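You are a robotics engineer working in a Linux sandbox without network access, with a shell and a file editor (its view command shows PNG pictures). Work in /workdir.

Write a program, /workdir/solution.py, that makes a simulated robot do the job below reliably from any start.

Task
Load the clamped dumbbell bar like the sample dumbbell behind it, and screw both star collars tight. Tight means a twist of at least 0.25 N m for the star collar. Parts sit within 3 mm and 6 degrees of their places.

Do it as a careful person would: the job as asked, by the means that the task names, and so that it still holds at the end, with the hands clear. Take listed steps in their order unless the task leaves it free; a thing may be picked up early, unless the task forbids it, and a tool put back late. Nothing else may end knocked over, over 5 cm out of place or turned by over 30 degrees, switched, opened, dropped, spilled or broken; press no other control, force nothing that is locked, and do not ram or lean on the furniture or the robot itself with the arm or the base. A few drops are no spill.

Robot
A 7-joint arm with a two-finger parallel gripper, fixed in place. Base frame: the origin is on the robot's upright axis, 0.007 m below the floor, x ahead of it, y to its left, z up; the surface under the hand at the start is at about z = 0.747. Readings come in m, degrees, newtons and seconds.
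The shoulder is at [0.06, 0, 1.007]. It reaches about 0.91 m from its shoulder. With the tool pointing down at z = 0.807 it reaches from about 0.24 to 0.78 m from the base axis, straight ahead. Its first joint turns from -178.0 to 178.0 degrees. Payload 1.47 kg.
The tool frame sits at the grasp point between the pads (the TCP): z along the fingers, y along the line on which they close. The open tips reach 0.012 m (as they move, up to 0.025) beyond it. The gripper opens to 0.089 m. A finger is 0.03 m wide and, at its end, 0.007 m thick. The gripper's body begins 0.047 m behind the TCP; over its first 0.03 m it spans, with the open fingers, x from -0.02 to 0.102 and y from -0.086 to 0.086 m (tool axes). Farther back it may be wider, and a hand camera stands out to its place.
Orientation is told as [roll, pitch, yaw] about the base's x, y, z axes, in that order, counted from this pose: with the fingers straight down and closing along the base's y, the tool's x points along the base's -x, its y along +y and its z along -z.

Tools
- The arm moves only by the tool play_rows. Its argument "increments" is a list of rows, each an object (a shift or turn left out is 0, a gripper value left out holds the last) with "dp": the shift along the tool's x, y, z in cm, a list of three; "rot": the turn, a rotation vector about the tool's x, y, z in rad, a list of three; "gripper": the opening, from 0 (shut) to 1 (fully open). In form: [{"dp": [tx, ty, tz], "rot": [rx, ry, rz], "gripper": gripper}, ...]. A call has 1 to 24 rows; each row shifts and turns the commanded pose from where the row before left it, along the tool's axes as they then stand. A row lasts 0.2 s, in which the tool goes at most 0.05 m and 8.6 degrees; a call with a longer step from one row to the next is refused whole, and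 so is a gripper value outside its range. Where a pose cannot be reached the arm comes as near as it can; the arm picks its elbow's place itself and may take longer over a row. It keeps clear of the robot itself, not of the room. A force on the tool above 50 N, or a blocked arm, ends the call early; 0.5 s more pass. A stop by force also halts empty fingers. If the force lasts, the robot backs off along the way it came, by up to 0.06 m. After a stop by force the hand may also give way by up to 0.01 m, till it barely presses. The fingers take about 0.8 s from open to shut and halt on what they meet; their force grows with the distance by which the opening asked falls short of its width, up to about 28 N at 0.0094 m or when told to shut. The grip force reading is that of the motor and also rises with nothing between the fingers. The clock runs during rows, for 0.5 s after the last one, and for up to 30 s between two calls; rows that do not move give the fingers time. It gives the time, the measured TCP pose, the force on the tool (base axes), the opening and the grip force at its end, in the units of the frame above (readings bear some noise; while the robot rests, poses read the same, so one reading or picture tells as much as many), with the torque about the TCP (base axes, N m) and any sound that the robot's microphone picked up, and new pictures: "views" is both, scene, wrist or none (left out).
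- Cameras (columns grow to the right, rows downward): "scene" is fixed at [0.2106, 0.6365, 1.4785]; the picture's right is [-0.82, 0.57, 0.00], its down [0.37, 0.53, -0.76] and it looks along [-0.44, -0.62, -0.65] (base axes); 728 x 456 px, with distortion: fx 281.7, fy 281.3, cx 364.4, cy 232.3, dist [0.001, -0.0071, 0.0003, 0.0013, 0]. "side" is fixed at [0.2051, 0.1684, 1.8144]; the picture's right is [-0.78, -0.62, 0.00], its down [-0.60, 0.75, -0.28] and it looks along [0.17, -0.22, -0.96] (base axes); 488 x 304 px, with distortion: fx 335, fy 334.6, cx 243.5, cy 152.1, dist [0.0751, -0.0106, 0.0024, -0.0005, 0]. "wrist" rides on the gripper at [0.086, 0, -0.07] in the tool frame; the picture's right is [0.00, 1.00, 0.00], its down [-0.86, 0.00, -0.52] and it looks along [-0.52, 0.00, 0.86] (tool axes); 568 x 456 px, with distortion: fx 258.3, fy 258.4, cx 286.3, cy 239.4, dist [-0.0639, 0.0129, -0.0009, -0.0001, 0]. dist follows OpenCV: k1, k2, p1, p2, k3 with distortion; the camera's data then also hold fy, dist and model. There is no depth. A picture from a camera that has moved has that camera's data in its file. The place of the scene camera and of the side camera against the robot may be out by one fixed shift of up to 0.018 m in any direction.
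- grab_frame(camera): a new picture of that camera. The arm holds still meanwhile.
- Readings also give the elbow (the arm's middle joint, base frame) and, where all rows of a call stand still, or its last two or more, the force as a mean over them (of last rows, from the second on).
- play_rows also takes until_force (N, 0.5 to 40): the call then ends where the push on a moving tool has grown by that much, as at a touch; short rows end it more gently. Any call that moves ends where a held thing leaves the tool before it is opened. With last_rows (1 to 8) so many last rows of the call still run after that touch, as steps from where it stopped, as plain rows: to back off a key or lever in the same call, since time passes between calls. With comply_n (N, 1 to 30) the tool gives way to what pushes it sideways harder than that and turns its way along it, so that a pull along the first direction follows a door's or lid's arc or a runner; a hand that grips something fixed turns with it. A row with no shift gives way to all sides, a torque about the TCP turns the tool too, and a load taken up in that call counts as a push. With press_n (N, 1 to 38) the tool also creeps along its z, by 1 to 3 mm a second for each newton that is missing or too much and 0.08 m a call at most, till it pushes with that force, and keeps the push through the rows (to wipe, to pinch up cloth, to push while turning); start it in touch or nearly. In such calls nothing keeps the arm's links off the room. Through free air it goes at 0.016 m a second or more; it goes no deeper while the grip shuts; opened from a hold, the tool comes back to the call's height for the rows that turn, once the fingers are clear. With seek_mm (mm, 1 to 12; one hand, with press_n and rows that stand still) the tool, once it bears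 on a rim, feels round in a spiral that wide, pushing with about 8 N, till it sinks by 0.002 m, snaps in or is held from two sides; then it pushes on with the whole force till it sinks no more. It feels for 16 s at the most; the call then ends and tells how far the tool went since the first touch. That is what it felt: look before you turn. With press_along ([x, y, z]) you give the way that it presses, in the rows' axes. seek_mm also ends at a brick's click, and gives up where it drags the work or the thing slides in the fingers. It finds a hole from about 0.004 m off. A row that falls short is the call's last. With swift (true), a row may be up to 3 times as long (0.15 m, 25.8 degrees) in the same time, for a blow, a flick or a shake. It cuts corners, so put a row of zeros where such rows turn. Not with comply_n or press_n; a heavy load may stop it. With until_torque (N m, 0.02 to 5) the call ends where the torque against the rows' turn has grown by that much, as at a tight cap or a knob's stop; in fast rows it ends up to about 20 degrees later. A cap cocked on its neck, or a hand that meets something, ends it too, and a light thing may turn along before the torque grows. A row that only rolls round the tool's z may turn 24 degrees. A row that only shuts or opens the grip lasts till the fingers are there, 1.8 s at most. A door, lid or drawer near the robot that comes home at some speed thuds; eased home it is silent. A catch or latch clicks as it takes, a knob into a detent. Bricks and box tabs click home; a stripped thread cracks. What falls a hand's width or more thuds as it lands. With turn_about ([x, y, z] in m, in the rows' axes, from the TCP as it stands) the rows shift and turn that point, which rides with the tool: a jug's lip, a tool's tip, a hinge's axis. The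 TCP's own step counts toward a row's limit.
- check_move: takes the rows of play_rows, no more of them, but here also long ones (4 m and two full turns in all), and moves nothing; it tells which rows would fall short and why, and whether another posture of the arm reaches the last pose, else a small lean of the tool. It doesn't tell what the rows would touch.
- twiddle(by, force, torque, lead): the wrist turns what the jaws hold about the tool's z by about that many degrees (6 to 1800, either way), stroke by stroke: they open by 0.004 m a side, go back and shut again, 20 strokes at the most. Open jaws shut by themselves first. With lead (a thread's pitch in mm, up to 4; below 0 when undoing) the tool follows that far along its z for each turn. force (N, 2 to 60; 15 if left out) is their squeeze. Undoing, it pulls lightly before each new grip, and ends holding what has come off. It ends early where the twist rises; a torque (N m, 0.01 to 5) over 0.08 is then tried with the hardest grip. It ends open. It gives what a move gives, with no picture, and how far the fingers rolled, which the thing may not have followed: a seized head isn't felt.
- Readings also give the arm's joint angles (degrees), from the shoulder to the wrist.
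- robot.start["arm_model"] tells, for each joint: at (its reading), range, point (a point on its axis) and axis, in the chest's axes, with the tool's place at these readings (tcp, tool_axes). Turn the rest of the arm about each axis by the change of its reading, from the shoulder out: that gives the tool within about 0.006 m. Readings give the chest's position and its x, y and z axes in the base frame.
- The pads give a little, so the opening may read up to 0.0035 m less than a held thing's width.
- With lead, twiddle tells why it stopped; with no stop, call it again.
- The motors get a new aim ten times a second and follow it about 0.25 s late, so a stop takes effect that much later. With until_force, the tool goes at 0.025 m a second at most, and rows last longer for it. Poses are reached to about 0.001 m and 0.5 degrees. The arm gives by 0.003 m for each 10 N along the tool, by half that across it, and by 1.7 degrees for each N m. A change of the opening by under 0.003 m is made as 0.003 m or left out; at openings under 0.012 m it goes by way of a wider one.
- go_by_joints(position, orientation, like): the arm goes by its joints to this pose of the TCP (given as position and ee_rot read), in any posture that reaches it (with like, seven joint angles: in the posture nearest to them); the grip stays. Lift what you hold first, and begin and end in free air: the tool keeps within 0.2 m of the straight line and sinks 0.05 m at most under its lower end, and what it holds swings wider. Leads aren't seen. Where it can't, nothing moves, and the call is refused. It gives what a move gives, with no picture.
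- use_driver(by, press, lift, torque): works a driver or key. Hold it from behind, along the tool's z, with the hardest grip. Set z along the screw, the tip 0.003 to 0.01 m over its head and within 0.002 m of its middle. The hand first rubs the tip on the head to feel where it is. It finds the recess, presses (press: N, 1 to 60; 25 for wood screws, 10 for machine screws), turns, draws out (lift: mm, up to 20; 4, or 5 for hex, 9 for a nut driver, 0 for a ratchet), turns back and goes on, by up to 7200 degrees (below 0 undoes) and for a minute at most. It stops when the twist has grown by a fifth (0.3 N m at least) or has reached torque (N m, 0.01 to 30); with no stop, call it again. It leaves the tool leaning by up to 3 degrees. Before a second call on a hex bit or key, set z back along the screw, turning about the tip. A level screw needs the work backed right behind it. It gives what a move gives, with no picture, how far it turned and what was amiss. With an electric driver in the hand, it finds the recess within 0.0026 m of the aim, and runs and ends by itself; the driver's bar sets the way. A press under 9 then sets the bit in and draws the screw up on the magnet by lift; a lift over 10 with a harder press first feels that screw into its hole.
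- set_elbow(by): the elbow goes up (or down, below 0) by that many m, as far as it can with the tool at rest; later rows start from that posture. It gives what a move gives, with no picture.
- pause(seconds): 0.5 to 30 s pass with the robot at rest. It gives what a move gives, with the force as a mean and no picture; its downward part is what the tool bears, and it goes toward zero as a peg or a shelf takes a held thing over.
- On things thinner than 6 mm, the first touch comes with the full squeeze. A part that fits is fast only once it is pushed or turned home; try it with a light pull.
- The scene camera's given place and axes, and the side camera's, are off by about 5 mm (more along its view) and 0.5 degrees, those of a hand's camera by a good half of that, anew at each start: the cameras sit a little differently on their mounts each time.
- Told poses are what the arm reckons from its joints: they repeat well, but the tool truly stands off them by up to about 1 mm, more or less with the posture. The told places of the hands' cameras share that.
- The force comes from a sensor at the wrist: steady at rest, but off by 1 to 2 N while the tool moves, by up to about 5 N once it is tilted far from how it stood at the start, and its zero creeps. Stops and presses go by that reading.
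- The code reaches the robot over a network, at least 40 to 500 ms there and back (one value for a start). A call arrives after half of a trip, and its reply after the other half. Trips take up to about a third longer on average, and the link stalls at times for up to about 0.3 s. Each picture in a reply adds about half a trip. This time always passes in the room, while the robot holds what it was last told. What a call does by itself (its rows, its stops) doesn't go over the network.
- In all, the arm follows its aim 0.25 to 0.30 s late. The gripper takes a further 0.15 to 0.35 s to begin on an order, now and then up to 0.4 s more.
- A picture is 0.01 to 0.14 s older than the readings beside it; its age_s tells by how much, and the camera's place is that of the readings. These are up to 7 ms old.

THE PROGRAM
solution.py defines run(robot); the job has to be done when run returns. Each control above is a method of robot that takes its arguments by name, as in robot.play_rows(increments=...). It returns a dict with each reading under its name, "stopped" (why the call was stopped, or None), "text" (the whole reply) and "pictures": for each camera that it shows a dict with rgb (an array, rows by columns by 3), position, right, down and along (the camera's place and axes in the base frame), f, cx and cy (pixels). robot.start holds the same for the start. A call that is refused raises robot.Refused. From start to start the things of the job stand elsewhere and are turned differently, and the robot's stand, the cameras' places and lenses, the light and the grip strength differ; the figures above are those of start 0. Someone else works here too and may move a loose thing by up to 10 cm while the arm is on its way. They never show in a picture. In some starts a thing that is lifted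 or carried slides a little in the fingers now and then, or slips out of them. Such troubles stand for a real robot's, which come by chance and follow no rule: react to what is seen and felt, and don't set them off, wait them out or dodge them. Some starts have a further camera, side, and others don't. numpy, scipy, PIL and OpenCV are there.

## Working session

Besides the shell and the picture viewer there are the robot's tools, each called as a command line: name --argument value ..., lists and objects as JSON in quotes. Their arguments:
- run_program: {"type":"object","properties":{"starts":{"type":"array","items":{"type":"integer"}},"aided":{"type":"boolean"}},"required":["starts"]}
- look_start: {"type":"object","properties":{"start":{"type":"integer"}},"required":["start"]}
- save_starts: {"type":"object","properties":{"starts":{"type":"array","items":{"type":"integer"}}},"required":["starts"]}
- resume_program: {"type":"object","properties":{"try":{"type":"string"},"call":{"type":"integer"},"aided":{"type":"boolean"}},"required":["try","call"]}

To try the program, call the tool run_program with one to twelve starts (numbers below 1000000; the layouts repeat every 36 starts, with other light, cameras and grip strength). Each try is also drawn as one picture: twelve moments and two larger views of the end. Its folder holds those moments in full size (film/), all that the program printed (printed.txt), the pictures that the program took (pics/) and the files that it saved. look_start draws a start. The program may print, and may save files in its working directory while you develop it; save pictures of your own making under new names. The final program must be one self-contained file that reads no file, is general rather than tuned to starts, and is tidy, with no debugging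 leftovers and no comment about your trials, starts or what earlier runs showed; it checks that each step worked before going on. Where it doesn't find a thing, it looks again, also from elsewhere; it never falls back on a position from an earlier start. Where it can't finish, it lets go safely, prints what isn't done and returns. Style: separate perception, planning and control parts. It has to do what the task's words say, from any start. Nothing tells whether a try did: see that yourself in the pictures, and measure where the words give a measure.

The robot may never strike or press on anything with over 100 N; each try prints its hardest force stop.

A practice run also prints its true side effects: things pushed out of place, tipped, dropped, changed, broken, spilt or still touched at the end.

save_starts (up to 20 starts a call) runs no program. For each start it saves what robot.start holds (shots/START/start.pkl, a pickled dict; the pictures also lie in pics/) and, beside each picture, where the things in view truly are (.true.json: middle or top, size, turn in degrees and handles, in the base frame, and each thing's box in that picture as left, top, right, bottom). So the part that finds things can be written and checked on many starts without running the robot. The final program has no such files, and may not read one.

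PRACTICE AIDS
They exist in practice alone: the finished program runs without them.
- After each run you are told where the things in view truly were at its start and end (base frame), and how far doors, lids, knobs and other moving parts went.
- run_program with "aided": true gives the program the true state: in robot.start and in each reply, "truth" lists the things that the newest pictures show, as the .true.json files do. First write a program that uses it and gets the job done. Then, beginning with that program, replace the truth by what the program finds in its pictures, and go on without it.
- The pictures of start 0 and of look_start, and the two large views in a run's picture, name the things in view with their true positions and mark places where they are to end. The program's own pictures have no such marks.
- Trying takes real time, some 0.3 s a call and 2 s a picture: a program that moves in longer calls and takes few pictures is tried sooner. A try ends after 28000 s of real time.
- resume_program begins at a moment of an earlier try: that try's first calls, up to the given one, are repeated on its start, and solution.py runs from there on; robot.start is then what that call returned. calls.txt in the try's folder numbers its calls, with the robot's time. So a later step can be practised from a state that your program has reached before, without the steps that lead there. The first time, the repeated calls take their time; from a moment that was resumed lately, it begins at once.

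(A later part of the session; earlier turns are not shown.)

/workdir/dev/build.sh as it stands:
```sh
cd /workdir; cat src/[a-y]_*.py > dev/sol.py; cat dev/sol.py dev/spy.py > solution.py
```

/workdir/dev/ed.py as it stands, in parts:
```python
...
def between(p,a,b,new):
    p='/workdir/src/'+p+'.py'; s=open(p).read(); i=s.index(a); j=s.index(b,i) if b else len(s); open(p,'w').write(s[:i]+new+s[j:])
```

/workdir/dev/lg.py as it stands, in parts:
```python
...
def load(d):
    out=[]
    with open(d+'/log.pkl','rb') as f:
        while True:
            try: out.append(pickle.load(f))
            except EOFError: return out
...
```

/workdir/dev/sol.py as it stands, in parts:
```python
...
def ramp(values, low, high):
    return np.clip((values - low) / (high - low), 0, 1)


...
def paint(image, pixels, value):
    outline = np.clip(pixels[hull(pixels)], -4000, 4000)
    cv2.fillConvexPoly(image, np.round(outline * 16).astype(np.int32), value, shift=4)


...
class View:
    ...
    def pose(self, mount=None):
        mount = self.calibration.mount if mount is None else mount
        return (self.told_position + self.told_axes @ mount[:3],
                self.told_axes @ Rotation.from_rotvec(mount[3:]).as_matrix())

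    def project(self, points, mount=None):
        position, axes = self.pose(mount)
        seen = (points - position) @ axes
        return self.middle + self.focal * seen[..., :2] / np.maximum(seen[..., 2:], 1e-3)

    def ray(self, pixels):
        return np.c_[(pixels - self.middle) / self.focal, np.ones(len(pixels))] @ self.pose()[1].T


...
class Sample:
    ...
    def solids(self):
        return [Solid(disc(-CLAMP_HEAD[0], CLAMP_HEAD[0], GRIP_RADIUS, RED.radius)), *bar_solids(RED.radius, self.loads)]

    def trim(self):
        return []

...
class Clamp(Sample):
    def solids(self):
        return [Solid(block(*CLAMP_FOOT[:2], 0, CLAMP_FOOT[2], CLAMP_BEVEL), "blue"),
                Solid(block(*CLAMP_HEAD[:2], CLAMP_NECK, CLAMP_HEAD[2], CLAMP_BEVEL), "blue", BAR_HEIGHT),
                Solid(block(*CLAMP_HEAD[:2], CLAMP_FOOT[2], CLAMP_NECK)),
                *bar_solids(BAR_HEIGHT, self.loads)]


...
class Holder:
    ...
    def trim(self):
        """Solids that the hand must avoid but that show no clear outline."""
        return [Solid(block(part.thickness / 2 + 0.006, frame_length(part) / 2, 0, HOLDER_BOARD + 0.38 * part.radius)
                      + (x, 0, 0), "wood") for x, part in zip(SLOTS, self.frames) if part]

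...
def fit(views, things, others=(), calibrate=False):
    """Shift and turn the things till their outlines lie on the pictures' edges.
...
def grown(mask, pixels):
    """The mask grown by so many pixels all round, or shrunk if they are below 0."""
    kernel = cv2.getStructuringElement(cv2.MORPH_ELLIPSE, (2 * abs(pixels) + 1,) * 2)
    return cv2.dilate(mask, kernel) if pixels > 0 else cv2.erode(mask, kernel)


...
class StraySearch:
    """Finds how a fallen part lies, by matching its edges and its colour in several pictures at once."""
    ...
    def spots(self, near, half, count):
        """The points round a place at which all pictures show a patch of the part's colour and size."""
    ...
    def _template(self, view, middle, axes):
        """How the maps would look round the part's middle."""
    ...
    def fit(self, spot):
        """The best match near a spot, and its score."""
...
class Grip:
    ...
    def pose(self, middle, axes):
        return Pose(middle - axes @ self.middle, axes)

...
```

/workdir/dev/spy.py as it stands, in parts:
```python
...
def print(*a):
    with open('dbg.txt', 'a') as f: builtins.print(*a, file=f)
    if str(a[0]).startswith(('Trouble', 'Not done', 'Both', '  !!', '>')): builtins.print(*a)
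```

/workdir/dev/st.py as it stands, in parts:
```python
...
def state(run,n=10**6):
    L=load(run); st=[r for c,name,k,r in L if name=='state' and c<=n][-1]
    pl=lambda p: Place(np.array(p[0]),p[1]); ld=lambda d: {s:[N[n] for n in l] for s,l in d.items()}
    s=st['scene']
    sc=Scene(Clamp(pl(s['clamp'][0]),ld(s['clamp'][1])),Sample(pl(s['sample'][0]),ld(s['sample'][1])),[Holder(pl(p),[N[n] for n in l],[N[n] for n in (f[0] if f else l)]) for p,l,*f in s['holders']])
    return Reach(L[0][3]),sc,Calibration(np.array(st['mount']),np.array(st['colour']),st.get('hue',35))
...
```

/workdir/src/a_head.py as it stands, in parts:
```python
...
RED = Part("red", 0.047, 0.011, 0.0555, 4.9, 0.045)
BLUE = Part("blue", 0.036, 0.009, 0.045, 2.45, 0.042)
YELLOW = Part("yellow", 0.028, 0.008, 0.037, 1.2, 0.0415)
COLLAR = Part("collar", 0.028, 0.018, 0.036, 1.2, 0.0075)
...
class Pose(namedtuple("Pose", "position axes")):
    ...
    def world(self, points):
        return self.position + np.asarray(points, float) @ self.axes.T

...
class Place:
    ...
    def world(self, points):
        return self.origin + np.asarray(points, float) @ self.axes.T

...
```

```bash
cd /workdir && cat src/p_arm.py src/r_job.py src/y_run.py
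```

```text
# ======================================================================================
# Control
# ======================================================================================

REST = [None] * 3


class Arm:
    """Moves the tool. Rows count from the commanded pose, which is tracked here as aim."""

    def __init__(self, robot, reach):
        self.robot, self.reach = robot, reach
        self.reading = robot.start
        self.aim, self.holding = self.pose, False

    @property
    def pose(self):
        axes = Rotation.from_euler("xyz", self.reading["ee_rot"], degrees=True).as_matrix() @ TOOL_AT_ZERO
        return Pose(np.asarray(self.reading["position"], float), axes)

    @property
    def force(self):
        return np.asarray(self.reading.get("mean force", self.reading["wrist_force"]), float)

    @property
    def torque(self):
        return np.asarray(self.reading["torque"], float)

    @property
    def width(self):
        return self.reading["width"]

    def _row(self, step):
        if step is None:
            return {}
        if not isinstance(step, Pose):
            self.holding = False
            return {"gripper": float(np.clip(step / FULL_OPENING, 0, 1))}
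        before, self.aim = self.aim, step
        return {"dp": (100 * before.local(step.position)).tolist(),
                "rot": Rotation.from_matrix(before.axes.T @ step.axes).as_rotvec().tolist()}

    def play(self, steps, **limits):
        """Run steps: a pose, an opening or None for a rest. Tells whether a stop ended them."""
        for first in range(0, len(steps), 24):
            rows = [self._row(step) for step in steps[first:first + 24]]
            self.reading = self.robot.play_rows(increments=rows, **limits)
            stop, fell_short = self.reading["stopped"] or "", "out of reach" in self.reading["text"]
            if stop or fell_short:
                self.aim = self.pose
            if self.holding and ("left the tool" in stop or self.width < 0.003):
                self.holding = False
                raise Trouble("the part has slipped out of the fingers")
            if fell_short:
                raise Trouble("a pose is out of reach")
            if stop:
                return True
        return False

    def grasp(self, grip):
        self.play([0.0])
        if not grip.fits(self.width):
            raise Trouble(f"the fingers closed to {1000 * self.width:.0f} mm")
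        self.holding = True

    def recentre(self, share=0.5):
        """At rest in free air the measured pose shows where the commanded one has crept to."""
        twist = Rotation.from_matrix(self.aim.axes.T @ self.pose.axes).as_rotvec()
        self.aim = Pose(self.aim.position + share * (self.pose.position - self.aim.position),
                        self.aim.axes @ Rotation.from_rotvec(share * twist).as_matrix())

    def jump(self, pose):
        """Go by the joints, into the posture that the plans count on."""
        angles = Rotation.from_matrix(pose.axes @ TOOL_AT_ZERO).as_euler("xyz", degrees=True)
        joints = self.reach.joints(pose)
        if joints is None:
            raise Trouble("a pose is out of reach")
        self.reading = self.robot.go_by_joints(position=pose.position.tolist(), orientation=angles.tolist(),
                                               like=joints.tolist())
        self.aim = self.pose
        self.play(REST)

    def go(self, steps):
        if self.play(steps + REST):
            raise Trouble("the arm was stopped on its way: " + self.reading["stopped"])

    def move(self, pose):
        """Go straight."""
        self.go(line(self.aim, pose))

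    def feel(self, pose, force, step=0.005):
        """Go straight and slowly. Tells whether the tool met this force on the way."""
        return self.play(line(self.aim, pose, step), until_force=force)

    def bear_down(self, force):
        """Sink onto what is just under the fingers till it bears this force."""
        self.play(REST)
        unloaded = self.force
        self.feel(self.aim.moved(-3 * STAND_OFF * UP), 4, 0.001)
        for _ in range(6):
            self.play([self.aim.moved(-0.002 * UP)] + REST)
            if (self.force - unloaded)[2] > force:
                return
        raise Trouble("there is nothing under the fingers")

    def travel(self, pose, opening=None):
        """Go through the free air over the things, and straighten the arm's swivel where it has wandered."""
        self.go([opening] + self.reach.arc(self.aim, pose))
        if abs(self.reading["joint angles"][2]) > 12:
            with suppress(self.robot.Refused):
                self.jump(pose)
        self.recentre()


class Spanner:
    """Works the hand like a spanner on one collar. face is how far out the collar's inner face stands."""

    def __init__(self, arm, scene, side, stroke, face):
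        self.arm, self.stroke, self.face = arm, stroke, face
        self.inward, self.bar_middle, self.seat = scene.inward(side), scene.on_bar(side, 0), scene.seat(side)
        self.free_torques = {}

    @property
    def lean(self):
        return np.degrees(Rotation.from_matrix(self.arm.aim.axes @ self.stroke.axes.T).as_rotvec() @ self.inward)

    @property
    def twist(self):
        return self.free_torque(self.lean) - self.arm.torque @ self.inward

    def free_torque(self, lean):
        """What the sensor shows at this lean when nothing resists."""
        return np.interp(lean, *zip(*sorted(self.free_torques.items())))

    def pose(self, lean):
        middle = self.bar_middle - (self.face + COLLAR.thickness / 2) * self.inward
        return self.stroke.grip.pose(middle, turn(self.inward, lean) @ self.stroke.axes)

    def swing(self, lean, opening=COLLAR_OPENING):
        """Set the opening and go freely round the bar's axis to this lean."""
        leans = np.linspace(self.lean, lean, int(abs(lean - self.lean) / 7.5) + 2)
        self.arm.go([opening, None, *map(self.pose, leans[1:])])
        self.arm.recentre()
        self.free_torques[lean] = self.arm.torque @ self.inward

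    def screw(self, degrees, pace, limit=None):
        """Turn on along the thread, pace degrees a row. Tells whether the twist grew by the limit."""
        lean, face, poses = self.lean, self.face, []
        for angle in np.linspace(0, degrees, int(np.ceil(degrees / pace)) + 1)[1:]:
            self.face = max(face - THREAD_PITCH * angle / 360, self.seat)
            poses.append(self.pose(lean + angle))
        if limit is None:
            return self.arm.play(poses + [None, None])
        drift = max(self.free_torque(lean) - self.free_torque(lean + degrees), 0) * min(24 / len(poses), 1)
        stopped = self.arm.play(poses, until_torque=limit + drift)
        self.face = max(face - THREAD_PITCH * (self.lean - lean) / 360, self.seat)
        return stopped or self.twist > limit

    def full_stroke(self):
        """Take hold anew and turn; slowly when the seat is near. Tells whether the collar resisted."""
        self.swing(self.stroke.first)
        self.arm.grasp(self.stroke.grip)
        pace, limit = (5, 0.45) if self.face - self.seat > 0.002 else (1.25, 0.3)
        return self.screw(self.stroke.last - self.stroke.first, pace, limit)

    def nip_up(self):
        """Turn on in small steps. Tells whether the collar has stood the full twist three times."""
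        firm = 0
        for _ in range(16):
            self.screw(0.5, 0.5)
            print("    twist %.2f w=%.1f" % (self.twist, 1000 * self.arm.width))  #dbg
            firm += self.twist > TIGHT
            if firm == 3:
                return True
        return False

    def catch_thread(self):
        """Turn the collar into the thread and try it with a pull, which takes it off the bar if it has not caught."""
        for _ in range(3):
            if self.lean < self.stroke.last - 4:
                self.screw(self.stroke.last - self.lean, 4, 0.5)
        relaxed = self.arm.aim
        self.arm.play([None])
        caught = self.arm.feel(relaxed.moved(-0.013 * self.inward), 8, 0.001)
        print("  pull", caught, np.round(1000 * (self.arm.pose.position - relaxed.position) @ self.inward, 1))  #dbg
        if caught:
            self.arm.play([relaxed, None])
        return caught


class Job:
    """The steps of the job. Each begins and ends with the empty hand over the things."""
    TRIES = 4

    def __init__(self, robot):
        self.reach = Reach(robot.start)
        self.arm = Arm(robot, self.reach)
        self.scout = Scout(robot, self.arm, self.reach)
        self.scene = self.planner = None
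        # Of the part that is on its way: where it was last, how it was taken, and whether it is on the bar.
        self.last_place, self.taken, self.hung = None, None, False

    def run(self):
        self.scene = self.attempt("finding the things", self.scout.survey)
        self.planner = Planner(self.reach, self.scene)
        sides = self.planner.sides()
        for side in sides:
            for part in self.scene.sample.loads[side]:
                self.attempt(f"putting on a {part.name} part", self.put_on, side, part)
        for side in reversed(sides):
            self.attempt("tightening a collar", self.tighten, side)

    def attempt(self, name, step, *arguments):
        for number in range(self.TRIES):
            print("== t=%.0f call %d" % (self.arm.reading["time_s"], self.arm.robot.calls), name, arguments[:1])  #dbg
            self.arm.robot.checkpoint(self)  #dbg
            try:
                if number and self.scene:
                    self.scout.survey_again(self.scene)
                return step(*arguments)
            except (Trouble, self.arm.robot.Refused) as trouble:
                print(f"Trouble in {name}: {trouble}.")
                self.withdraw()
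        raise Trouble(name)

    def withdraw(self):
        """Put back what the hand holds, and get it clear."""
        if self.arm.holding and self.taken and not self.hung:
            grip, pose = self.taken
            with suppress(Trouble):
                if not self.arm.feel(self.planner.hover(self.arm.aim, grip.part), 12):
                    self.arm.travel(self.planner.hover(pose, grip.part))
                    self.arm.feel(pose, 5, 0.003)
        if self.taken:
            self.last_place, self.taken = self.arm.pose.position, None
        if self.scene:
            with suppress(Trouble):
                self.let_go(self.arm.width + 0.006)

    def let_go(self, opening):
        self.arm.play([opening])
        self.arm.move(self.planner.hover(self.arm.aim))

    def come_over(self, pose, opening):
        self.arm.travel(self.planner.hover(pose), opening)

    def come_down(self, pose):
        if self.arm.feel(pose, 6):
            raise Trouble("the hand met something on its way down")

    def along_bar(self, side, point):
        return side * self.scene.clamp.place.local(point)[0]

    def roll_sample(self, sample, shift):
        pose = self.planner.on_sample(shift)
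        self.come_over(pose, 0.0)
        self.come_down(pose)
        self.arm.bear_down(9)
        print("  on sample", self.arm.force, self.arm.pose.position - pose.position)  #dbg
        self.arm.feel(self.arm.aim.moved(2 * shift), 20, 0.002)
        self.arm.play(REST)
        print("  rolled", self.arm.force, self.arm.pose.position - pose.position)  #dbg
        self.arm.play(line(self.arm.aim, self.arm.aim.moved(0.014 * UP), 0.002))
        self.let_go(0.0)

    def slide_holder(self, holder, shift):
        pose, opening = self.planner.frame_hold(holder)
        self.come_over(pose, opening)
        self.come_down(pose)
        self.arm.play([None, 0.0])
        for _ in range(2):
            lag = (pose.position + shift - self.arm.pose.position) * (1, 1, 0)
            if self.arm.feel(self.arm.aim.moved(lag), 28, 0.002):
                raise Trouble("a holder does not slide")
            print("  slid w=%.1f" % (1000 * self.arm.width), self.arm.force, self.arm.pose.position - pose.position)  #dbg
        self.arm.play([pose.moved(shift), None])
        self.let_go(opening)

    def make_room(self, grip, side):
        """Move what is in the part's way, as little as will do. Returns where to take the part from."""
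        for _ in range(self.TRIES):
            source = self.planner.source(grip, side)
            hindrance = self.planner.hindrance(grip, side, source)
            if not hindrance:
                return source
            thing, shift = hindrance
            print("  room", type(thing).__name__, shift)  #dbg
            self.scout.find_again(self.scene, thing)
            (self.roll_sample if thing is self.scene.sample else self.slide_holder)(thing, shift)
            self.scout.find_again(self.scene, thing)
        raise Trouble("things stay in the way")

    def find_in_holder(self, grip, side):
        """The pose for taking a part out of its slot, after a last look from right above."""
        holder, slot, _, pose = self.make_room(grip, side)
        self.come_over(pose, grip.opening)
        before = holder.place
        self.scout.confirm(self.scene, holder)
        pose = grip.pose(holder.middle(slot), turn(UP, holder.place.yaw - before.yaw) @ pose.axes)
        holder.parts[slot] = None
        return pose

    def take(self, grip, side):
        """Grasp a part in its slot, or wherever an earlier try has left it. Returns the grip on it."""
        if self.last_place is None:
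            pose = self.find_in_holder(grip, side)
        else:
            grip, pose = self.planner.rescue(self.scout.find_stray(self.scene, grip.part, self.last_place), side)
        self.last_place = pose.world(grip.middle)
        self.come_over(pose, grip.opening)
        self.come_down(pose)
        self.arm.play([None])
        self.arm.grasp(grip)
        self.taken = grip, pose
        return grip

    def on_bar(self, side, grip, axes, face):
        """The pose that holds the part on the bar's axis with its inner face this far out."""
        return grip.pose(self.scene.on_bar(side, face + grip.part.thickness / 2), axes)

    def carry_to_tip(self, side, grip, axes):
        way_up = line(self.arm.aim, self.planner.hover(self.arm.aim, grip.part), 0.006)
        self.arm.go(way_up[:5] + line(way_up[4], way_up[-1]))
        print("  took w=%.1f" % (1000 * self.arm.width), self.arm.force)  #dbg
        pose = self.on_bar(side, grip, axes, BAR_TIP + STAND_OFF)
        self.arm.travel(self.planner.hover(pose, grip.part))
        self.come_down(pose)
        self.arm.play(REST)
        self.arm.recentre(1)

    def ease_on(self, side, grip, axes, goal):
        """Push the part on gently, giving way where the bar leads it. Tells how far out its inner face ends."""
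        face = BAR_TIP + 0.003
        self.arm.play([self.on_bar(side, grip, axes, face), None])
        for _ in range(10):
            way = [face]
            while way[-1] > goal:
                way.append(max(way[-1] - (0.001 if way[-1] > THREAD_START - 0.003 else 0.003), goal))
            try:
                stopped = self.arm.play([self.on_bar(side, grip, axes, step) for step in way],
                                        until_force=3 + grip.part.weight)
            finally:
                face = self.along_bar(side, self.arm.pose.world(grip.middle)) - grip.part.thickness / 2
                self.hung = face < BAR_TIP - 0.002
            print("  reached %.1f of %.1f" % (1000 * face, 1000 * goal), np.round(1000 * grip.middle, 1), np.round(self.arm.force @ self.scene.clamp.place.axes, 1))  #dbg
            if not stopped or not self.hung or not goal + 0.001 < face < way[0] - 0.0003:
                break
            grip.middle = self.arm.pose.local(self.scene.on_bar(side, face + grip.part.thickness / 2))
        return face

    def slip_on(self, side, grip, guesses, goal, enough):
        """Feel round for the hole till the part's inner face gets in far enough. Tells how far out it ends."""
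        axes = self.arm.aim.axes
        for grip.middle in guesses:
            face = self.ease_on(side, grip, axes, goal)
            if face < enough:
                return face
            self.arm.play([self.on_bar(side, grip, axes, BAR_TIP + 0.003), None])
            self.hung = False
        raise Trouble("the part does not go onto the bar")

    def hang_plate(self, side, plate):
        grip = self.take(*square_grips(plate), side)
        self.carry_to_tip(side, grip, self.planner.offer(grip, side))
        seen = [self.scout.held_middle(plate)] if grip.by_faces else []
        self.slip_on(side, grip, seen + grip.guesses(), self.scene.stack_face(side) + FINGER_ROOM, BAR_TIP - 0.013)
        self.let_go(grip.width + 0.006)

    def start_collar(self, side):
        grip = self.take(self.planner.stroke(side, square_grips(COLLAR)).grip, side)
        stroke = self.planner.stroke(side, [grip])
        self.carry_to_tip(side, grip, turn(self.scene.inward(side), stroke.rest) @ stroke.axes)
        for _ in range(self.TRIES):
            spanner = Spanner(self.arm, self.scene, side, stroke, BAR_TIP + STAND_OFF)
            spanner.swing(stroke.last, None)
            spanner.swing(stroke.first, None)
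            spanner.face = self.slip_on(side, grip, grip.guesses(), THREAD_START - 0.005, THREAD_START + 0.003) - 0.001
            self.hung = spanner.catch_thread()
            if self.hung:
                spanner.swing(stroke.rest)
                return self.let_go(COLLAR_OPENING)
        raise Trouble("the thread does not catch")

    def touch_stack(self, side, force):
        """Push along the bar from beyond its tip. Tells how far out the outermost part's outer face stands."""
        start, inward = THREAD_START + COLLAR.thickness + STAND_OFF, self.scene.inward(side)
        pose = self.planner.straddle(side, start)
        self.come_over(pose, STRADDLE_OPENING)
        self.come_down(pose)
        self.arm.play([None])
        self.arm.feel(pose.moved((start - self.scene.stack_face(side) + 0.012) * inward), force, 0.0025)
        face = self.along_bar(side, self.arm.pose.position) - FINGER_HALF_WIDTH
        self.arm.play(line(self.arm.aim, self.arm.aim.moved(-STAND_OFF * inward)) + [None])
        self.arm.move(self.planner.hover(self.arm.aim))
        return face

    def put_on(self, side, part):
        """Put a plate on and push it home, or start a collar on its thread."""
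        if not self.hung:
            self.start_collar(side) if part is COLLAR else self.hang_plate(side, part)
        self.last_place, self.taken = self.scene.on_bar(side, BAR_TIP), None
        short = self.touch_stack(side, 5 if part is COLLAR else 10) - part.thickness - self.scene.stack_face(side)
        print("  short %.1f" % (1000 * short))  #dbg
        self.hung = short > -0.004
        if not self.hung:
            raise Trouble("the part is not on the bar")
        if short > 0.0025 and part is not COLLAR:
            raise Trouble(f"the plate stops {1000 * short:.0f} mm short of its place")
        self.scene.clamp.loads[side].append(part)
        self.last_place, self.hung = None, False

    def tighten(self, side):
        stroke = self.planner.stroke(side, square_grips(COLLAR))
        spanner = Spanner(self.arm, self.scene, side, stroke, self.touch_stack(side, 5) - COLLAR.thickness)
        turns = 1.2 * (spanner.face - spanner.seat) / THREAD_PITCH + 0.5
        self.come_over(spanner.pose(stroke.rest), COLLAR_OPENING)
        self.come_down(spanner.pose(stroke.rest))
        spanner.swing(stroke.last)
        tight = False
        for _ in range(int(360 * turns / (stroke.last - stroke.first))):
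            tight = spanner.full_stroke() and spanner.nip_up()
            print("  stroke w=%.1f lean %.0f left %.1f twist %.2f" % (1000 * self.arm.width, spanner.lean, 1000 * (spanner.face - spanner.seat), spanner.twist), np.round(self.arm.force @ self.scene.clamp.place.axes, 1), self.arm.reading["joint angles"][2])  #dbg
            if tight:
                break
        spanner.swing(stroke.rest)
        self.let_go(COLLAR_OPENING)
        if not tight:
            raise Trouble("the collar is not tight yet")
        short = self.touch_stack(side, 5) - self.scene.stack_face(side)
        print("  short %.1f" % (1000 * short))  #dbg
        if abs(short) > 0.003:
            raise Trouble(f"the collar binds {1000 * short:.0f} mm off its place")


def run(robot):
    robot = Spy(robot)  #dbg
    try:
        Job(robot).run()
        print("Both ends are loaded like the sample and both collars are tight.")
    except Trouble as step:
        print(f"Not done: the job stopped at {step}.")
```

```bash
cd /workdir && cat dev/spy.py dev/resume.py dev/st.py dev/t9.py dev/ed.py dev/lg.py dev/show.py; ls runs | tail -40; du -sh runs
```

```text
import pickle
np.set_printoptions(suppress=True, linewidth=200, precision=4)
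def state_of(job):
    sc = job.scene
    nm = lambda ps: [p and p.name for p in ps]
    pl = lambda t: (t.place.origin.tolist(), float(t.place.yaw))
    return dict(aim=(job.arm.aim.position.tolist(), job.arm.aim.axes.tolist()), mount=job.scout.calibration.mount.tolist(), colour=job.scout.calibration.table_colour.tolist(), hue=float(job.scout.calibration.wood_hue),
                scene=sc and dict(clamp=(pl(sc.clamp), {s: nm(l) for s, l in sc.clamp.loads.items()}), sample=(pl(sc.sample), {s: nm(l) for s, l in sc.sample.loads.items()}),
                                  holders=[(pl(h), nm(h.parts), nm(h.frames)) for h in sc.holders]))
class Spy:
    def __init__(s, robot):
        s.robot, s.start, s.Refused, s.calls, s.last, s.truth = robot, robot.start, robot.Refused, 0, robot.start, {}
        s.log = open('log.pkl', 'wb'); s.put('start', {}, robot.start)
    def put(s, name, k, r):
        pickle.dump((s.calls, name, k, {a: b for a, b in r.items() if a != 'pictures'}), s.log); s.log.flush()
    def checkpoint(s, job):
        s.put('state', {}, state_of(job))
    def __getattr__(s, name):
        def call(**k):
            s.calls += 1
            r = getattr(s.robot, name)(**k); s.put(name, k, r)
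            if name == 'grab_frame':
                d = dict(r['pictures'][k['camera']]); d['width'] = s.last['width']
                d['tool'] = (np.array(s.last['position']), Rotation.from_euler('xyz', s.last['ee_rot'], degrees=True).as_matrix() @ TOOL_AT_ZERO)
                pickle.dump(d, open('v%03d.pkl' % s.calls, 'wb'))
            else:
                s.last = r
                if r['stopped'] and not ('until_force' in k or 'until_torque' in k) or 'left' in str(r['stopped']) or any('sound' in x or 'heard' in x for x in r):
                    print('  !! call', s.calls, 't', r['time_s'], r['stopped'], {x: r[x] for x in r if 'sound' in x or 'heard' in x})
            return r
        return call
import builtins
def print(*a):
    with open('dbg.txt', 'a') as f: builtins.print(*a, file=f)
    if str(a[0]).startswith(('Trouble', 'Not done', 'Both', '  !!', '>')): builtins.print(*a)
"""usage: resume.py rundir call 'python code using job'"""
import sys,subprocess; sys.path.insert(0,'dev')
from lg import load
subprocess.run(['sh','dev/build.sh'])
L=load(sys.argv[1]); n=int(sys.argv[2])
st=[r for c,name,k,r in L if name=='state' and c<=n][-1]
first={k:L[0][3][k] for k in ('arm_model','chest position')}
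code='\n'.join('        '+l for l in sys.argv[3].split('\n'))
open('solution.py','a').write(f'''
def run(robot):
    st={st!r}
    robot.start.update({first!r})
    robot=Spy(robot); robot.calls={n}
    job=Job(robot); N={{p.name:p for p in (*PLATES,COLLAR)}}; N[None]=None
    job.scout.calibration.mount=np.array(st['mount']); job.scout.calibration.table_colour=np.array(st['colour']); job.scout.calibration.wood_hue=st.get('hue',35)
    pl=lambda p: Place(np.array(p[0]),p[1]); ld=lambda d: {{s:[N[n] for n in l] for s,l in d.items()}}
    s=st['scene']
    job.scene=Scene(Clamp(pl(s['clamp'][0]),ld(s['clamp'][1])),Sample(pl(s['sample'][0]),ld(s['sample'][1])),[Holder(pl(p),[N[n] for n in l],[N[n] for n in (f[0] if f else l)]) for p,l,*f in s['holders']])
    job.planner=Planner(job.reach,job.scene); arm,scout,scene,planner,reach=job.arm,job.scout,job.scene,job.planner,job.reach
    if 1:
{code}
''')
import sys; sys.path.insert(0,'dev')
from lg import load; from sol import *
np.set_printoptions(suppress=True,linewidth=200,precision=3)
N={p.name:p for p in (*PLATES,COLLAR)}; N[None]=None
def state(run,n=10**6):
    L=load(run); st=[r for c,name,k,r in L if name=='state' and c<=n][-1]
    pl=lambda p: Place(np.array(p[0]),p[1]); ld=lambda d: {s:[N[n] for n in l] for s,l in d.items()}
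    s=st['scene']
    sc=Scene(Clamp(pl(s['clamp'][0]),ld(s['clamp'][1])),Sample(pl(s['sample'][0]),ld(s['sample'][1])),[Holder(pl(p),[N[n] for n in l],[N[n] for n in (f[0] if f else l)]) for p,l,*f in s['holders']])
    return Reach(L[0][3]),sc,Calibration(np.array(st['mount']),np.array(st['colour']),st.get('hue',35))
def view(run,n,cal):
    import pickle
    d=pickle.load(open('%s/v%03d.pkl'%(run,n),'rb')); v=View(d,d['width'],cal); v.tool=Pose(*d['tool']); return v
from st import *
import time,sol
sol.print=lambda *a:None
A='runs/021_start80'; B='runs/022_start'
def frames(R,a,k=5,skip=3): return [n for n,name,_,r in load(R) if name=='grab_frame' and n>a][skip:skip+k]
CASES=[(A,RED,(50,52,54,56),(0.47,0.341)),(A,COLLAR,(68,70,72,74),(0.5446,0.0352)),(A,BLUE,(92,94,96,100),(0.532,-0.04)),(A,COLLAR,(114,116,118,122),(0.449,0.4237)),(A,YELLOW,(134,136,138,142),(0.525,0.03)),
 *[(B+'95',COLLAR,frames(B+'95',a),(0.44,0.157)) for a in(359,400,428)],(B+'89',COLLAR,frames(B+'89',222),(0.591,0.313)),(B+'89',RED,frames(B+'89',61),(0.563,0.346)),(B+'85',RED,frames(B+'85',42),(0.459,0.199)),(B+'92',YELLOW,frames(B+'92',502),(0.563,0.122)),(B+'83',COLLAR,frames(B+'83',184),(0.34,0.4))]
for i in eval(sys.argv[1]):
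    R,part,ns,p=CASES[i]
    reach,sc,cal=state('runs/019_start80',47) if R==A else state(R,ns[0]); cal.wood_hue={'80':24,'92':46,'95':39}.get(R[-2:],30)
    T={n:r['truth'] for n,name,k,r in load(R) if name=='grab_frame'}
    vs=[view(R,n,cal) for n in ns]; p=vs[-2].pose()[0]; d=vs[-2].ray(np.array([[286,203.]]))[0]; p=p+d*(sc.clamp.place.origin[2]-p[2])/d[2]; print(i,part.name)
    for V,half,cnt in((vs[:2],0.25,2),(vs,0.07,1)):
        S=StraySearch(V,sc,part)
        for spot in S.spots(p,half,cnt):
            t=time.time(); s,st=S.fit(spot)
            tr=min((t for n in ns for t in T[n] if part.name in t['name']),key=lambda t:np.linalg.norm(t['centre']-st.middle),default=None)
            print('  ',len(V),(1000*(spot-st.middle)).round(),'%.2f'%s,(1000*st.middle).round(1),st.axis.round(2),'%.0fs'%(time.time()-t),tr and len(V)>2 and [tr[k] for k in ('centre','yaw','tilt') if k in tr] or '',flush=True)
def sub(p,a,b):
    p='/workdir/src/'+p+'.py'; s=open(p).read(); assert s.count(a)==1,(p,a,s.count(a)); open(p,'w').write(s.replace(a,b))
def between(p,a,b,new):
    p='/workdir/src/'+p+'.py'; s=open(p).read(); i=s.index(a); j=s.index(b,i) if b else len(s); open(p,'w').write(s[:i]+new+s[j:])
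import sys,pickle,numpy as np
def load(d):
    out=[]
    with open(d+'/log.pkl','rb') as f:
        while True:
            try: out.append(pickle.load(f))
            except EOFError: return out
if __name__=='__main__':
    a,b=map(int,sys.argv[2:4])
    for n,name,k,r in load(sys.argv[1]):
        if a<=n<=b and name!='state':
            if 'time_s' not in r: print(n,name); continue
            kk={x:(len(y) if x=='increments' else y) for x,y in k.items() if x not in('position','orientation','like')}
            extra=[l for l in r.get('text','').split('\n') if l.split(':')[0] not in ('time_s','position','ee_rot','wrist_force','torque','width','finger_force','joint angles','elbow','chest position','chest axes','mean force',"joints allow a turn about the tool's z of")]
            print(n,name[:4],list(kk.values()),'t',r['time_s'],r['position'],'F',r['wrist_force'],'w',r['width'],(r['joint angles'],r['elbow'][2]) if 'j' in sys.argv[4:] else '',r['torque'] if 't' in sys.argv[4:] else '',[e[:200] for e in extra] or '')
import sys,pickle,cv2,numpy as np
out=sys.argv[1]; sc=float(sys.argv[2]); cols=int(sys.argv[3]); ims=[]
for f in sys.argv[4:]:
    crop=None; key=None
    if ':' in f: f,c=f.split(':'); crop=list(map(int,c.split(',')))
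    label='/'.join(f.split('/')[-2:])
    if '@' in f: f,key=f.split('@')
    if f.endswith('pkl'):
        d=pickle.load(open(f,'rb')); d=d['shots'][key] if key else d; im=d['rgb'][:,:,::-1]
    else: im=cv2.imread(f)
    if crop: im=im[crop[1]:crop[3],crop[0]:crop[2]]
    im=cv2.resize(im,None,fx=sc,fy=sc,interpolation=cv2.INTER_CUBIC if sc>1 else cv2.INTER_AREA)
    cv2.putText(im,label,(3,14),0,0.45,(0,255,255),1)
    ims.append(im)
h=max(i.shape[0] for i in ims); w=max(i.shape[1] for i in ims)
ims=[cv2.copyMakeBorder(i,0,h-i.shape[0],0,w-i.shape[1],0) for i in ims]
while len(ims)%cols: ims.append(np.zeros_like(ims[0]))
cv2.imwrite(out,np.vstack([np.hstack(ims[i:i+cols]) for i in range(0,len(ims),cols)]))
011_start23
012_start23
012_start42
012_start44
012_start53
013_start53
014_start39
014_start42
014_start44
014_start53
015_start44
016_start44
017_start44
018_start42
019_start72
019_start73
019_start74
019_start75
019_start76
019_start77
019_start78
019_start79
019_start80
019_start81
019_start82
019_start84
020_start73
021_start80
022_start83
022_start85
022_start86
022_start87
022_start88
022_start89
022_start90
022_start91
022_start92
022_start93
022_start94
022_start95
1.9G	runs
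```

```bash
cd /workdir && cat > dev/t16.py <<'E'
from st import *
import time,sol
sol.print=lambda *a:None
A='runs/021_start80'; B='runs/022_start'
def frames(R,a,k=5,skip=3): return [n for n,name,_,r in load(R) if name=='grab_frame' and n>a][skip:skip+k]
CASES=[(A,RED,(50,52,54,56),(0.47,0.341)),(A,COLLAR,(68,70,72,74),(0.5446,0.0352)),(A,BLUE,(92,94,96,100),(0.532,-0.04)),(A,COLLAR,(114,116,118,122),(0.449,0.4237)),(A,YELLOW,(134,136,138,142),(0.525,0.03)),
 *[(B+'95',COLLAR,frames(B+'95',a),(0.44,0.157)) for a in(359,400,428)],(B+'89',COLLAR,frames(B+'89',222),(0.591,0.313)),(B+'89',RED,frames(B+'89',61),(0.563,0.346)),(B+'85',RED,frames(B+'85',42),(0.459,0.199)),(B+'92',YELLOW,frames(B+'92',502),(0.563,0.122)),(B+'83',COLLAR,frames(B+'83',184),(0.34,0.4))]
def terms(S,middle,axes):
    out=[]
    for view,maps in zip(S.views,S.maps):
        w=cv2.warpAffine(maps,np.c_[np.eye(2),S.HALF-view.project(middle)],(2*S.HALF+1,)*2)
        t=(w*S._template(view,middle,axes)).sum((0,1)); out.append((t[0]+t[1],t[2]))
    return np.array(out).T
orig=StraySearch._match
def spy(s,*a):
    r=orig(s,*a); s.all=getattr(s,'all',[])+[r[0]]; return r
StraySearch._match=spy
if __name__=='__main__':
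  for i in eval(sys.argv[1]):
    R,part,ns,p=CASES[i]
    reach,sc,cal=state('runs/019_start80',47) if R==A else state(R,ns[0]); cal.wood_hue={'80':24,'92':46,'95':39}.get(R[-2:],30)
    vs=[view(R,n,cal) for n in ns]; p=vs[-2].pose()[0]; d=vs[-2].ray(np.array([[286,203.]]))[0]; p=p+d*(sc.clamp.place.origin[2]-p[2])/d[2]; print(i,part.name)
    for V,half,cnt in((vs,0.07,1),(vs[:2],0.25,3)):
        S=StraySearch(V,sc,part)
        for spot in S.spots(p,half,cnt):
            S.all=[]; s,st=S.fit(spot); _,m,ax=max(S.all,key=lambda r:r[0]); T=terms(S,m,ax)
            print('  ',len(V),'%.2f'%s,(1000*st.middle).round(),st.axis.round(1),'edge %.2f'%T[0].mean(),T[0].round(2),'col %.2f'%T[1].mean(),flush=True)
E
(OMP_NUM_THREADS=1 dev/py dev/t16.py 'range(0,13,2)' > tmp/a.txt 2>&1 &  OMP_NUM_THREADS=1 dev/py dev/t16.py 'range(1,13,2)' > tmp/b.txt 2>&1; wait); cat tmp/a.txt tmp/b.txt
```

```text
0 red
   4 0.81 [470. 341. 781.] [ 0.2 -1.  -0. ] edge 0.44 [0.3  0.62 0.34 0.5 ] col 0.37
   2 0.87 [470. 341. 781.] [ 0.2 -1.  -0. ] edge 0.46 [0.3  0.62] col 0.41
   2 0.45 [475. 303. 739.] [0. 0. 1.] edge 0.24 [0.1  0.38] col 0.21
   2 0.46 [474. 303. 739.] [0. 0. 1.] edge 0.24 [0.09 0.39] col 0.21
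2 blue
   4 1.77 [ 547. -104.  738.] [0. 0. 1.] edge 0.77 [0.78 0.64 0.81 0.86] col 0.99
   2 1.63 [ 548. -103.  738.] [0. 0. 1.] edge 0.77 [0.84 0.69] col 0.86
   2 1.10 [ 548. -100.  760.] [ 0.3  0.1 -1. ] edge 0.44 [0.77 0.11] col 0.66
   2 1.62 [ 547. -104.  738.] [0. 0. 1.] edge 0.75 [0.82 0.69] col 0.86
4 yellow
   4 0.66 [527.  26. 762.] [ 0.2 -1.   0. ] edge 0.40 [0.34 0.19 0.36 0.73] col 0.26
   2 0.40 [528.  28. 767.] [-0.2  1.   0.1] edge 0.32 [0.35 0.29] col 0.08
   2 0.40 [529.  28. 766.] [-0.2  1.   0.1] edge 0.32 [0.35 0.29] col 0.08
   2 0.13 [537.  80. 805.] [ 0.9  0.3 -0.2] edge 0.19 [0.2  0.18] col -0.06
6 collar
   5 0.59 [468. 150. 769.] [-0.  -0.1 -1. ] edge 0.48 [0.52 0.42 0.37 0.58 0.52] col 0.10
   2 0.63 [213. 183. 765.] [ 0.9  0.3 -0.3] edge 0.26 [0.29 0.22] col 0.37
   2 0.63 [214. 181. 766.] [ 0.9  0.3 -0.3] edge 0.24 [0.25 0.22] col 0.39
   2 0.63 [467. 150. 769.] [-0.1 -0.  -1. ] edge 0.47 [0.55 0.4 ] col 0.15
8 collar
   5 0.38 [595. 309. 773.] [ 0.6 -0.8 -0.2] edge 0.26 [0.35 0.17 0.36 0.15 0.29] col 0.12
   2 0.40 [595. 311. 775.] [ 0.6 -0.8 -0.3] edge 0.29 [0.36 0.23] col 0.10
   2 0.55 [397.  44. 809.] [ 0.5  0.6 -0.7] edge 0.28 [0.27 0.28] col 0.27
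   2 0.55 [303. 253. 786.] [-0.5 -0.9 -0.1] edge 0.21 [0.24 0.18] col 0.35
10 red
   5 0.69 [456. 197. 805.] [-0.5  0.9 -0. ] edge 0.39 [0.33 0.32 0.55 0.25 0.5 ] col 0.31
   2 1.37 [431. -42. 793.] [ 0.5  0.1 -0.9] edge 0.26 [0.13 0.4 ] col 1.10
   2 1.73 [439. -98. 781.] [ 0.  -0.6 -0.8] edge 0.27 [0.22 0.33] col 1.46
   2 1.65 [441. -84. 793.] [ 0.1 -0.5 -0.8] edge 0.26 [0.22 0.3 ] col 1.39
12 collar
   5 0.39 [109. 260. 770.] [-0.5 -0.8 -0.2] edge 0.12 [0.13 0.06 0.05 0.04 0.3 ] col 0.28
   2 0.66 [ 98. 254. 767.] [ 0.1  1.  -0.1] edge 0.27 [0.34 0.21] col 0.39
   2 0.62 [123. 263. 782.] [-0.2  0.6 -0.8] edge 0.26 [0.35 0.16] col 0.36
   2 0.70 [  8. 249. 763.] [-0.2  0.6 -0.8] edge 0.27 [0.33 0.2 ] col 0.43
1 collar
   4 0.38 [522. 104. 742.] [0. 0. 1.] edge 0.26 [0.13 0.3  0.3  0.3 ] col 0.12
   2 0.40 [313.   8. 776.] [ 0.6  0.1 -0.8] edge 0.29 [0.21 0.36] col 0.10
   2 0.42 [301.   4. 769.] [ 0.5  0.  -0.9] edge 0.27 [0.17 0.38] col 0.14
   2 0.25 [524. 105. 742.] [0. 0. 1.] edge 0.22 [0.15 0.29] col 0.03
3 collar
   4 0.93 [457. 397. 742.] [0. 0. 1.] edge 0.64 [0.86 0.66 0.62 0.42] col 0.29
   2 1.09 [457. 397. 742.] [0. 0. 1.] edge 0.79 [0.9  0.68] col 0.30
   2 0.90 [457. 398. 751.] [ 0.1 -0.3 -1. ] edge 0.64 [0.77 0.52] col 0.27
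   2 0.53 [633. 171. 777.] [-0.6 -0.8 -0.1] edge 0.61 [0.72 0.49] col -0.08
5 collar
   5 0.67 [462. 148. 769.] [ 0.  -0.1 -1. ] edge 0.53 [0.58 0.35 0.6  0.35 0.75] col 0.14
   2 0.58 [206. 179. 764.] [-0.7  0.2 -0.7] edge 0.21 [0.18 0.24] col 0.33
   2 0.58 [209. 184. 765.] [ 0.9  0.3 -0.3] edge 0.24 [0.26 0.22] col 0.35
   2 0.70 [ 223. -105.  789.] [ 0.7  0.5 -0.5] edge 0.26 [0.31 0.21] col 0.44
7 collar
   5 0.60 [467. 150. 769.] [-0.  0. -1.] edge 0.49 [0.56 0.44 0.38 0.53 0.57] col 0.11
   2 0.63 [213. 183. 765.] [ 0.9  0.4 -0.3] edge 0.26 [0.29 0.23] col 0.37
   2 0.66 [467. 150. 769.] [-0.1 -0.  -1. ] edge 0.51 [0.57 0.44] col 0.15
   2 0.62 [213. 183. 765.] [ 0.9  0.3 -0.3] edge 0.26 [0.3  0.22] col 0.36
9 red
   5 0.76 [563. 347. 792.] [-0.6  0.8  0. ] edge 0.42 [0.32 0.35 0.59 0.28 0.58] col 0.34
   2 0.63 [563. 346. 792.] [-0.6  0.8 -0. ] edge 0.34 [0.31 0.36] col 0.29
   2 0.50 [559. 353. 775.] [ 0.4 -0.7 -0.5] edge 0.28 [0.25 0.3 ] col 0.21
   2 0.62 [562. 346. 793.] [-0.6  0.8 -0. ] edge 0.33 [0.31 0.36] col 0.29
11 yellow
   5 0.77 [563. 122. 780.] [-0.8  0.5  0. ] edge 0.43 [0.46 0.33 0.52 0.39 0.43] col 0.34
   2 0.70 [563. 123. 780.] [ 0.8 -0.5 -0. ] edge 0.41 [0.48 0.34] col 0.29
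   2 0.69 [563. 122. 777.] [-0.8  0.5  0.1] edge 0.40 [0.46 0.33] col 0.30
   2 0.70 [563. 122. 779.] [ 0.8 -0.5 -0. ] edge 0.41 [0.47 0.34] col 0.30
```

```bash
cd /workdir && cat > tmp/x.py <<'E'
from t16 import *
print(CASES[10][2],CASES[8][2],CASES[1][2])
E
dev/py tmp/x.py; dev/py dev/show.py tmp/o.png 1 3 runs/022_start85/v0{52,54,56}.pkl runs/021_start80/v0{68,70,72}.pkl 2>&1 | tail -1; ls runs/022_start85/v0[4-6]*
```

```text
[55, 57, 59, 61, 65] [235, 237, 239, 241, 245] (68, 70, 72, 74)
FileNotFoundError: [Errno 2] No such file or directory: 'runs/022_start85/v052.pkl'
runs/022_start85/v040.pkl
runs/022_start85/v047.pkl
runs/022_start85/v049.pkl
runs/022_start85/v053.pkl
runs/022_start85/v055.pkl
runs/022_start85/v057.pkl
runs/022_start85/v059.pkl
runs/022_start85/v061.pkl
runs/022_start85/v065.pkl
```

```bash
cd /workdir && dev/py dev/show.py tmp/o.png 0.9 3 runs/022_start85/v0{55,57}.pkl runs/022_start89/v235.pkl runs/021_start80/v0{68,70,72}.pkl
```

```text
(no output)
```

View /workdir/tmp/o.png

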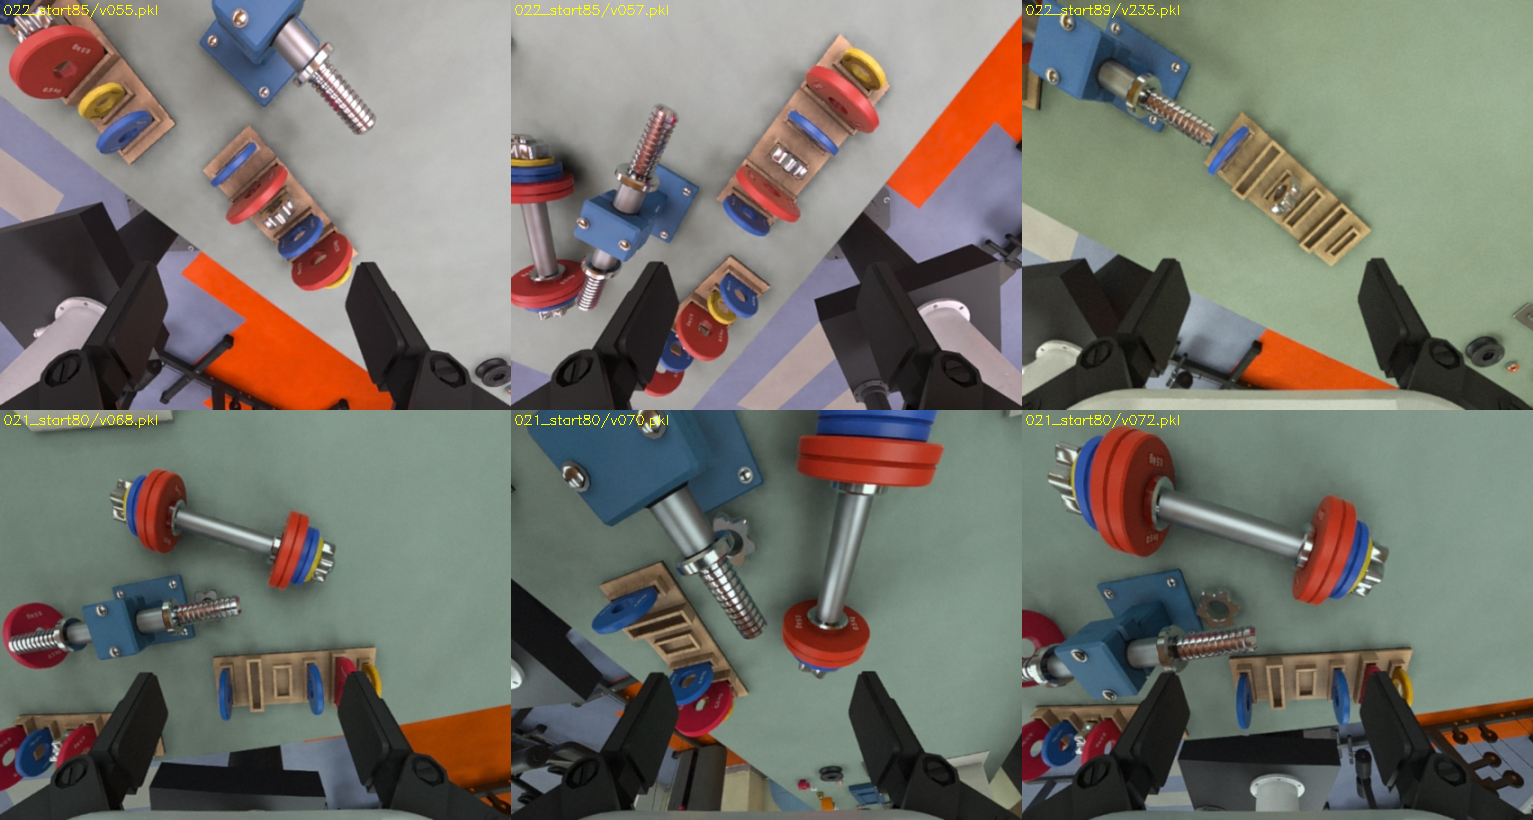

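```bash
cd /workdir && cat > tmp/e.py <<'E'
from ed import *
between('d_stray','def bare_metal','def edge_directions','''def roughness(view):
    logs = np.log(cv2.GaussianBlur(view.rgb, (0, 0), 1.0) + 10)
    return np.hypot(*np.gradient(logs, axis=(0, 1))).max(2)


def table_top(view, wood):
    """A map of the table: all that the picture's largest even patch and the holders enclose."""
    _, labels = cv2.connectedComponents(grown(np.uint8(view.clear * (roughness(view) < 0.03)), -2))
    largest = labels == np.bincount(labels[labels > 0], minlength=2).argmax()
    top = np.zeros_like(view.clear)
    paint(top, np.argwhere(largest | (wood > 0))[:, ::-1], 1)
    return top


def bare_metal(view, known, wood):
    """A 0..1 map of metal: on the table it is what glitters, and where wood should be it is what has no colour."""
    glitter = ramp(roughness(view), 0.03, 0.06) * (1 - grown(np.maximum(known, view.colour["plate"]), 4))
    return np.maximum(glitter, grown(grown(wood * (1 - view.colour["any"]), -3), 3))


def colour_evidence(view, scene, part):
    """Maps of where the part's colour shows on the table but on no known thing, and of where nothing can hide it."""
    pieces = [(solid, view.project(thing.place.world(solid.corners)))
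              for thing in scene.things for solid in thing.solids() + thing.trim()]

    def mask(wanted):
        image = np.zeros_like(view.clear)
        for solid, pixels in pieces:
            if wanted(solid):
                paint(image, pixels, 1)
        return image

    wood = mask(lambda solid: solid.colour == "wood")
    alike = grown(mask(lambda solid: solid.colour in (part.name, None)), 3)
    tall = grown(mask(lambda solid: np.ptp(solid.corners[:, 2]) > 0.012), 3)
    colour = bare_metal(view, mask(lambda solid: True), wood) if part is COLLAR else view.colour[part.name]
    colour = colour * view.clear * table_top(view, wood) * (1 - alike)
    return grown(grown(colour, 14), -14), view.clear * (1 - tall)


''')
E
dev/py tmp/e.py; sh dev/build.sh; cat > tmp/x.py <<'E'
from t16 import *
ims=[]
for i in (1,5,8,10,11,12):
    R,part,ns,p=CASES[i]
    reach,sc,cal=state('runs/019_start80',47) if R==A else state(R,ns[0]); cal.wood_hue={'80':24,'92':46,'95':39}.get(R[-2:],30)
    for n in ns[:2]:
        v=view(R,n,cal); c,b=colour_evidence(v,sc,part)
        wood=np.zeros_like(c)
        for h in sc.holders: paint(wood,v.project(h.place.world(h.solids()[0].corners)),1)
        t=table_top(v,wood)
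        im=v.rgb*(0.35+0.65*t[...,None]); im=im*(1-c[...,None])+c[...,None]*np.array([255,0,255]); ims.append(cv2.resize(im[...,::-1],None,fx=.65,fy=.65))
cv2.imwrite('tmp/o.png',np.vstack([np.hstack(ims[i:i+4]) for i in (0,4,8)]))
E
dev/py tmp/x.py
```

```text
[ WARN:0@2.050] global loadsave.cpp:1063 imwrite_ Unsupported depth image for selected encoder is fallbacked to CV_8U.
```

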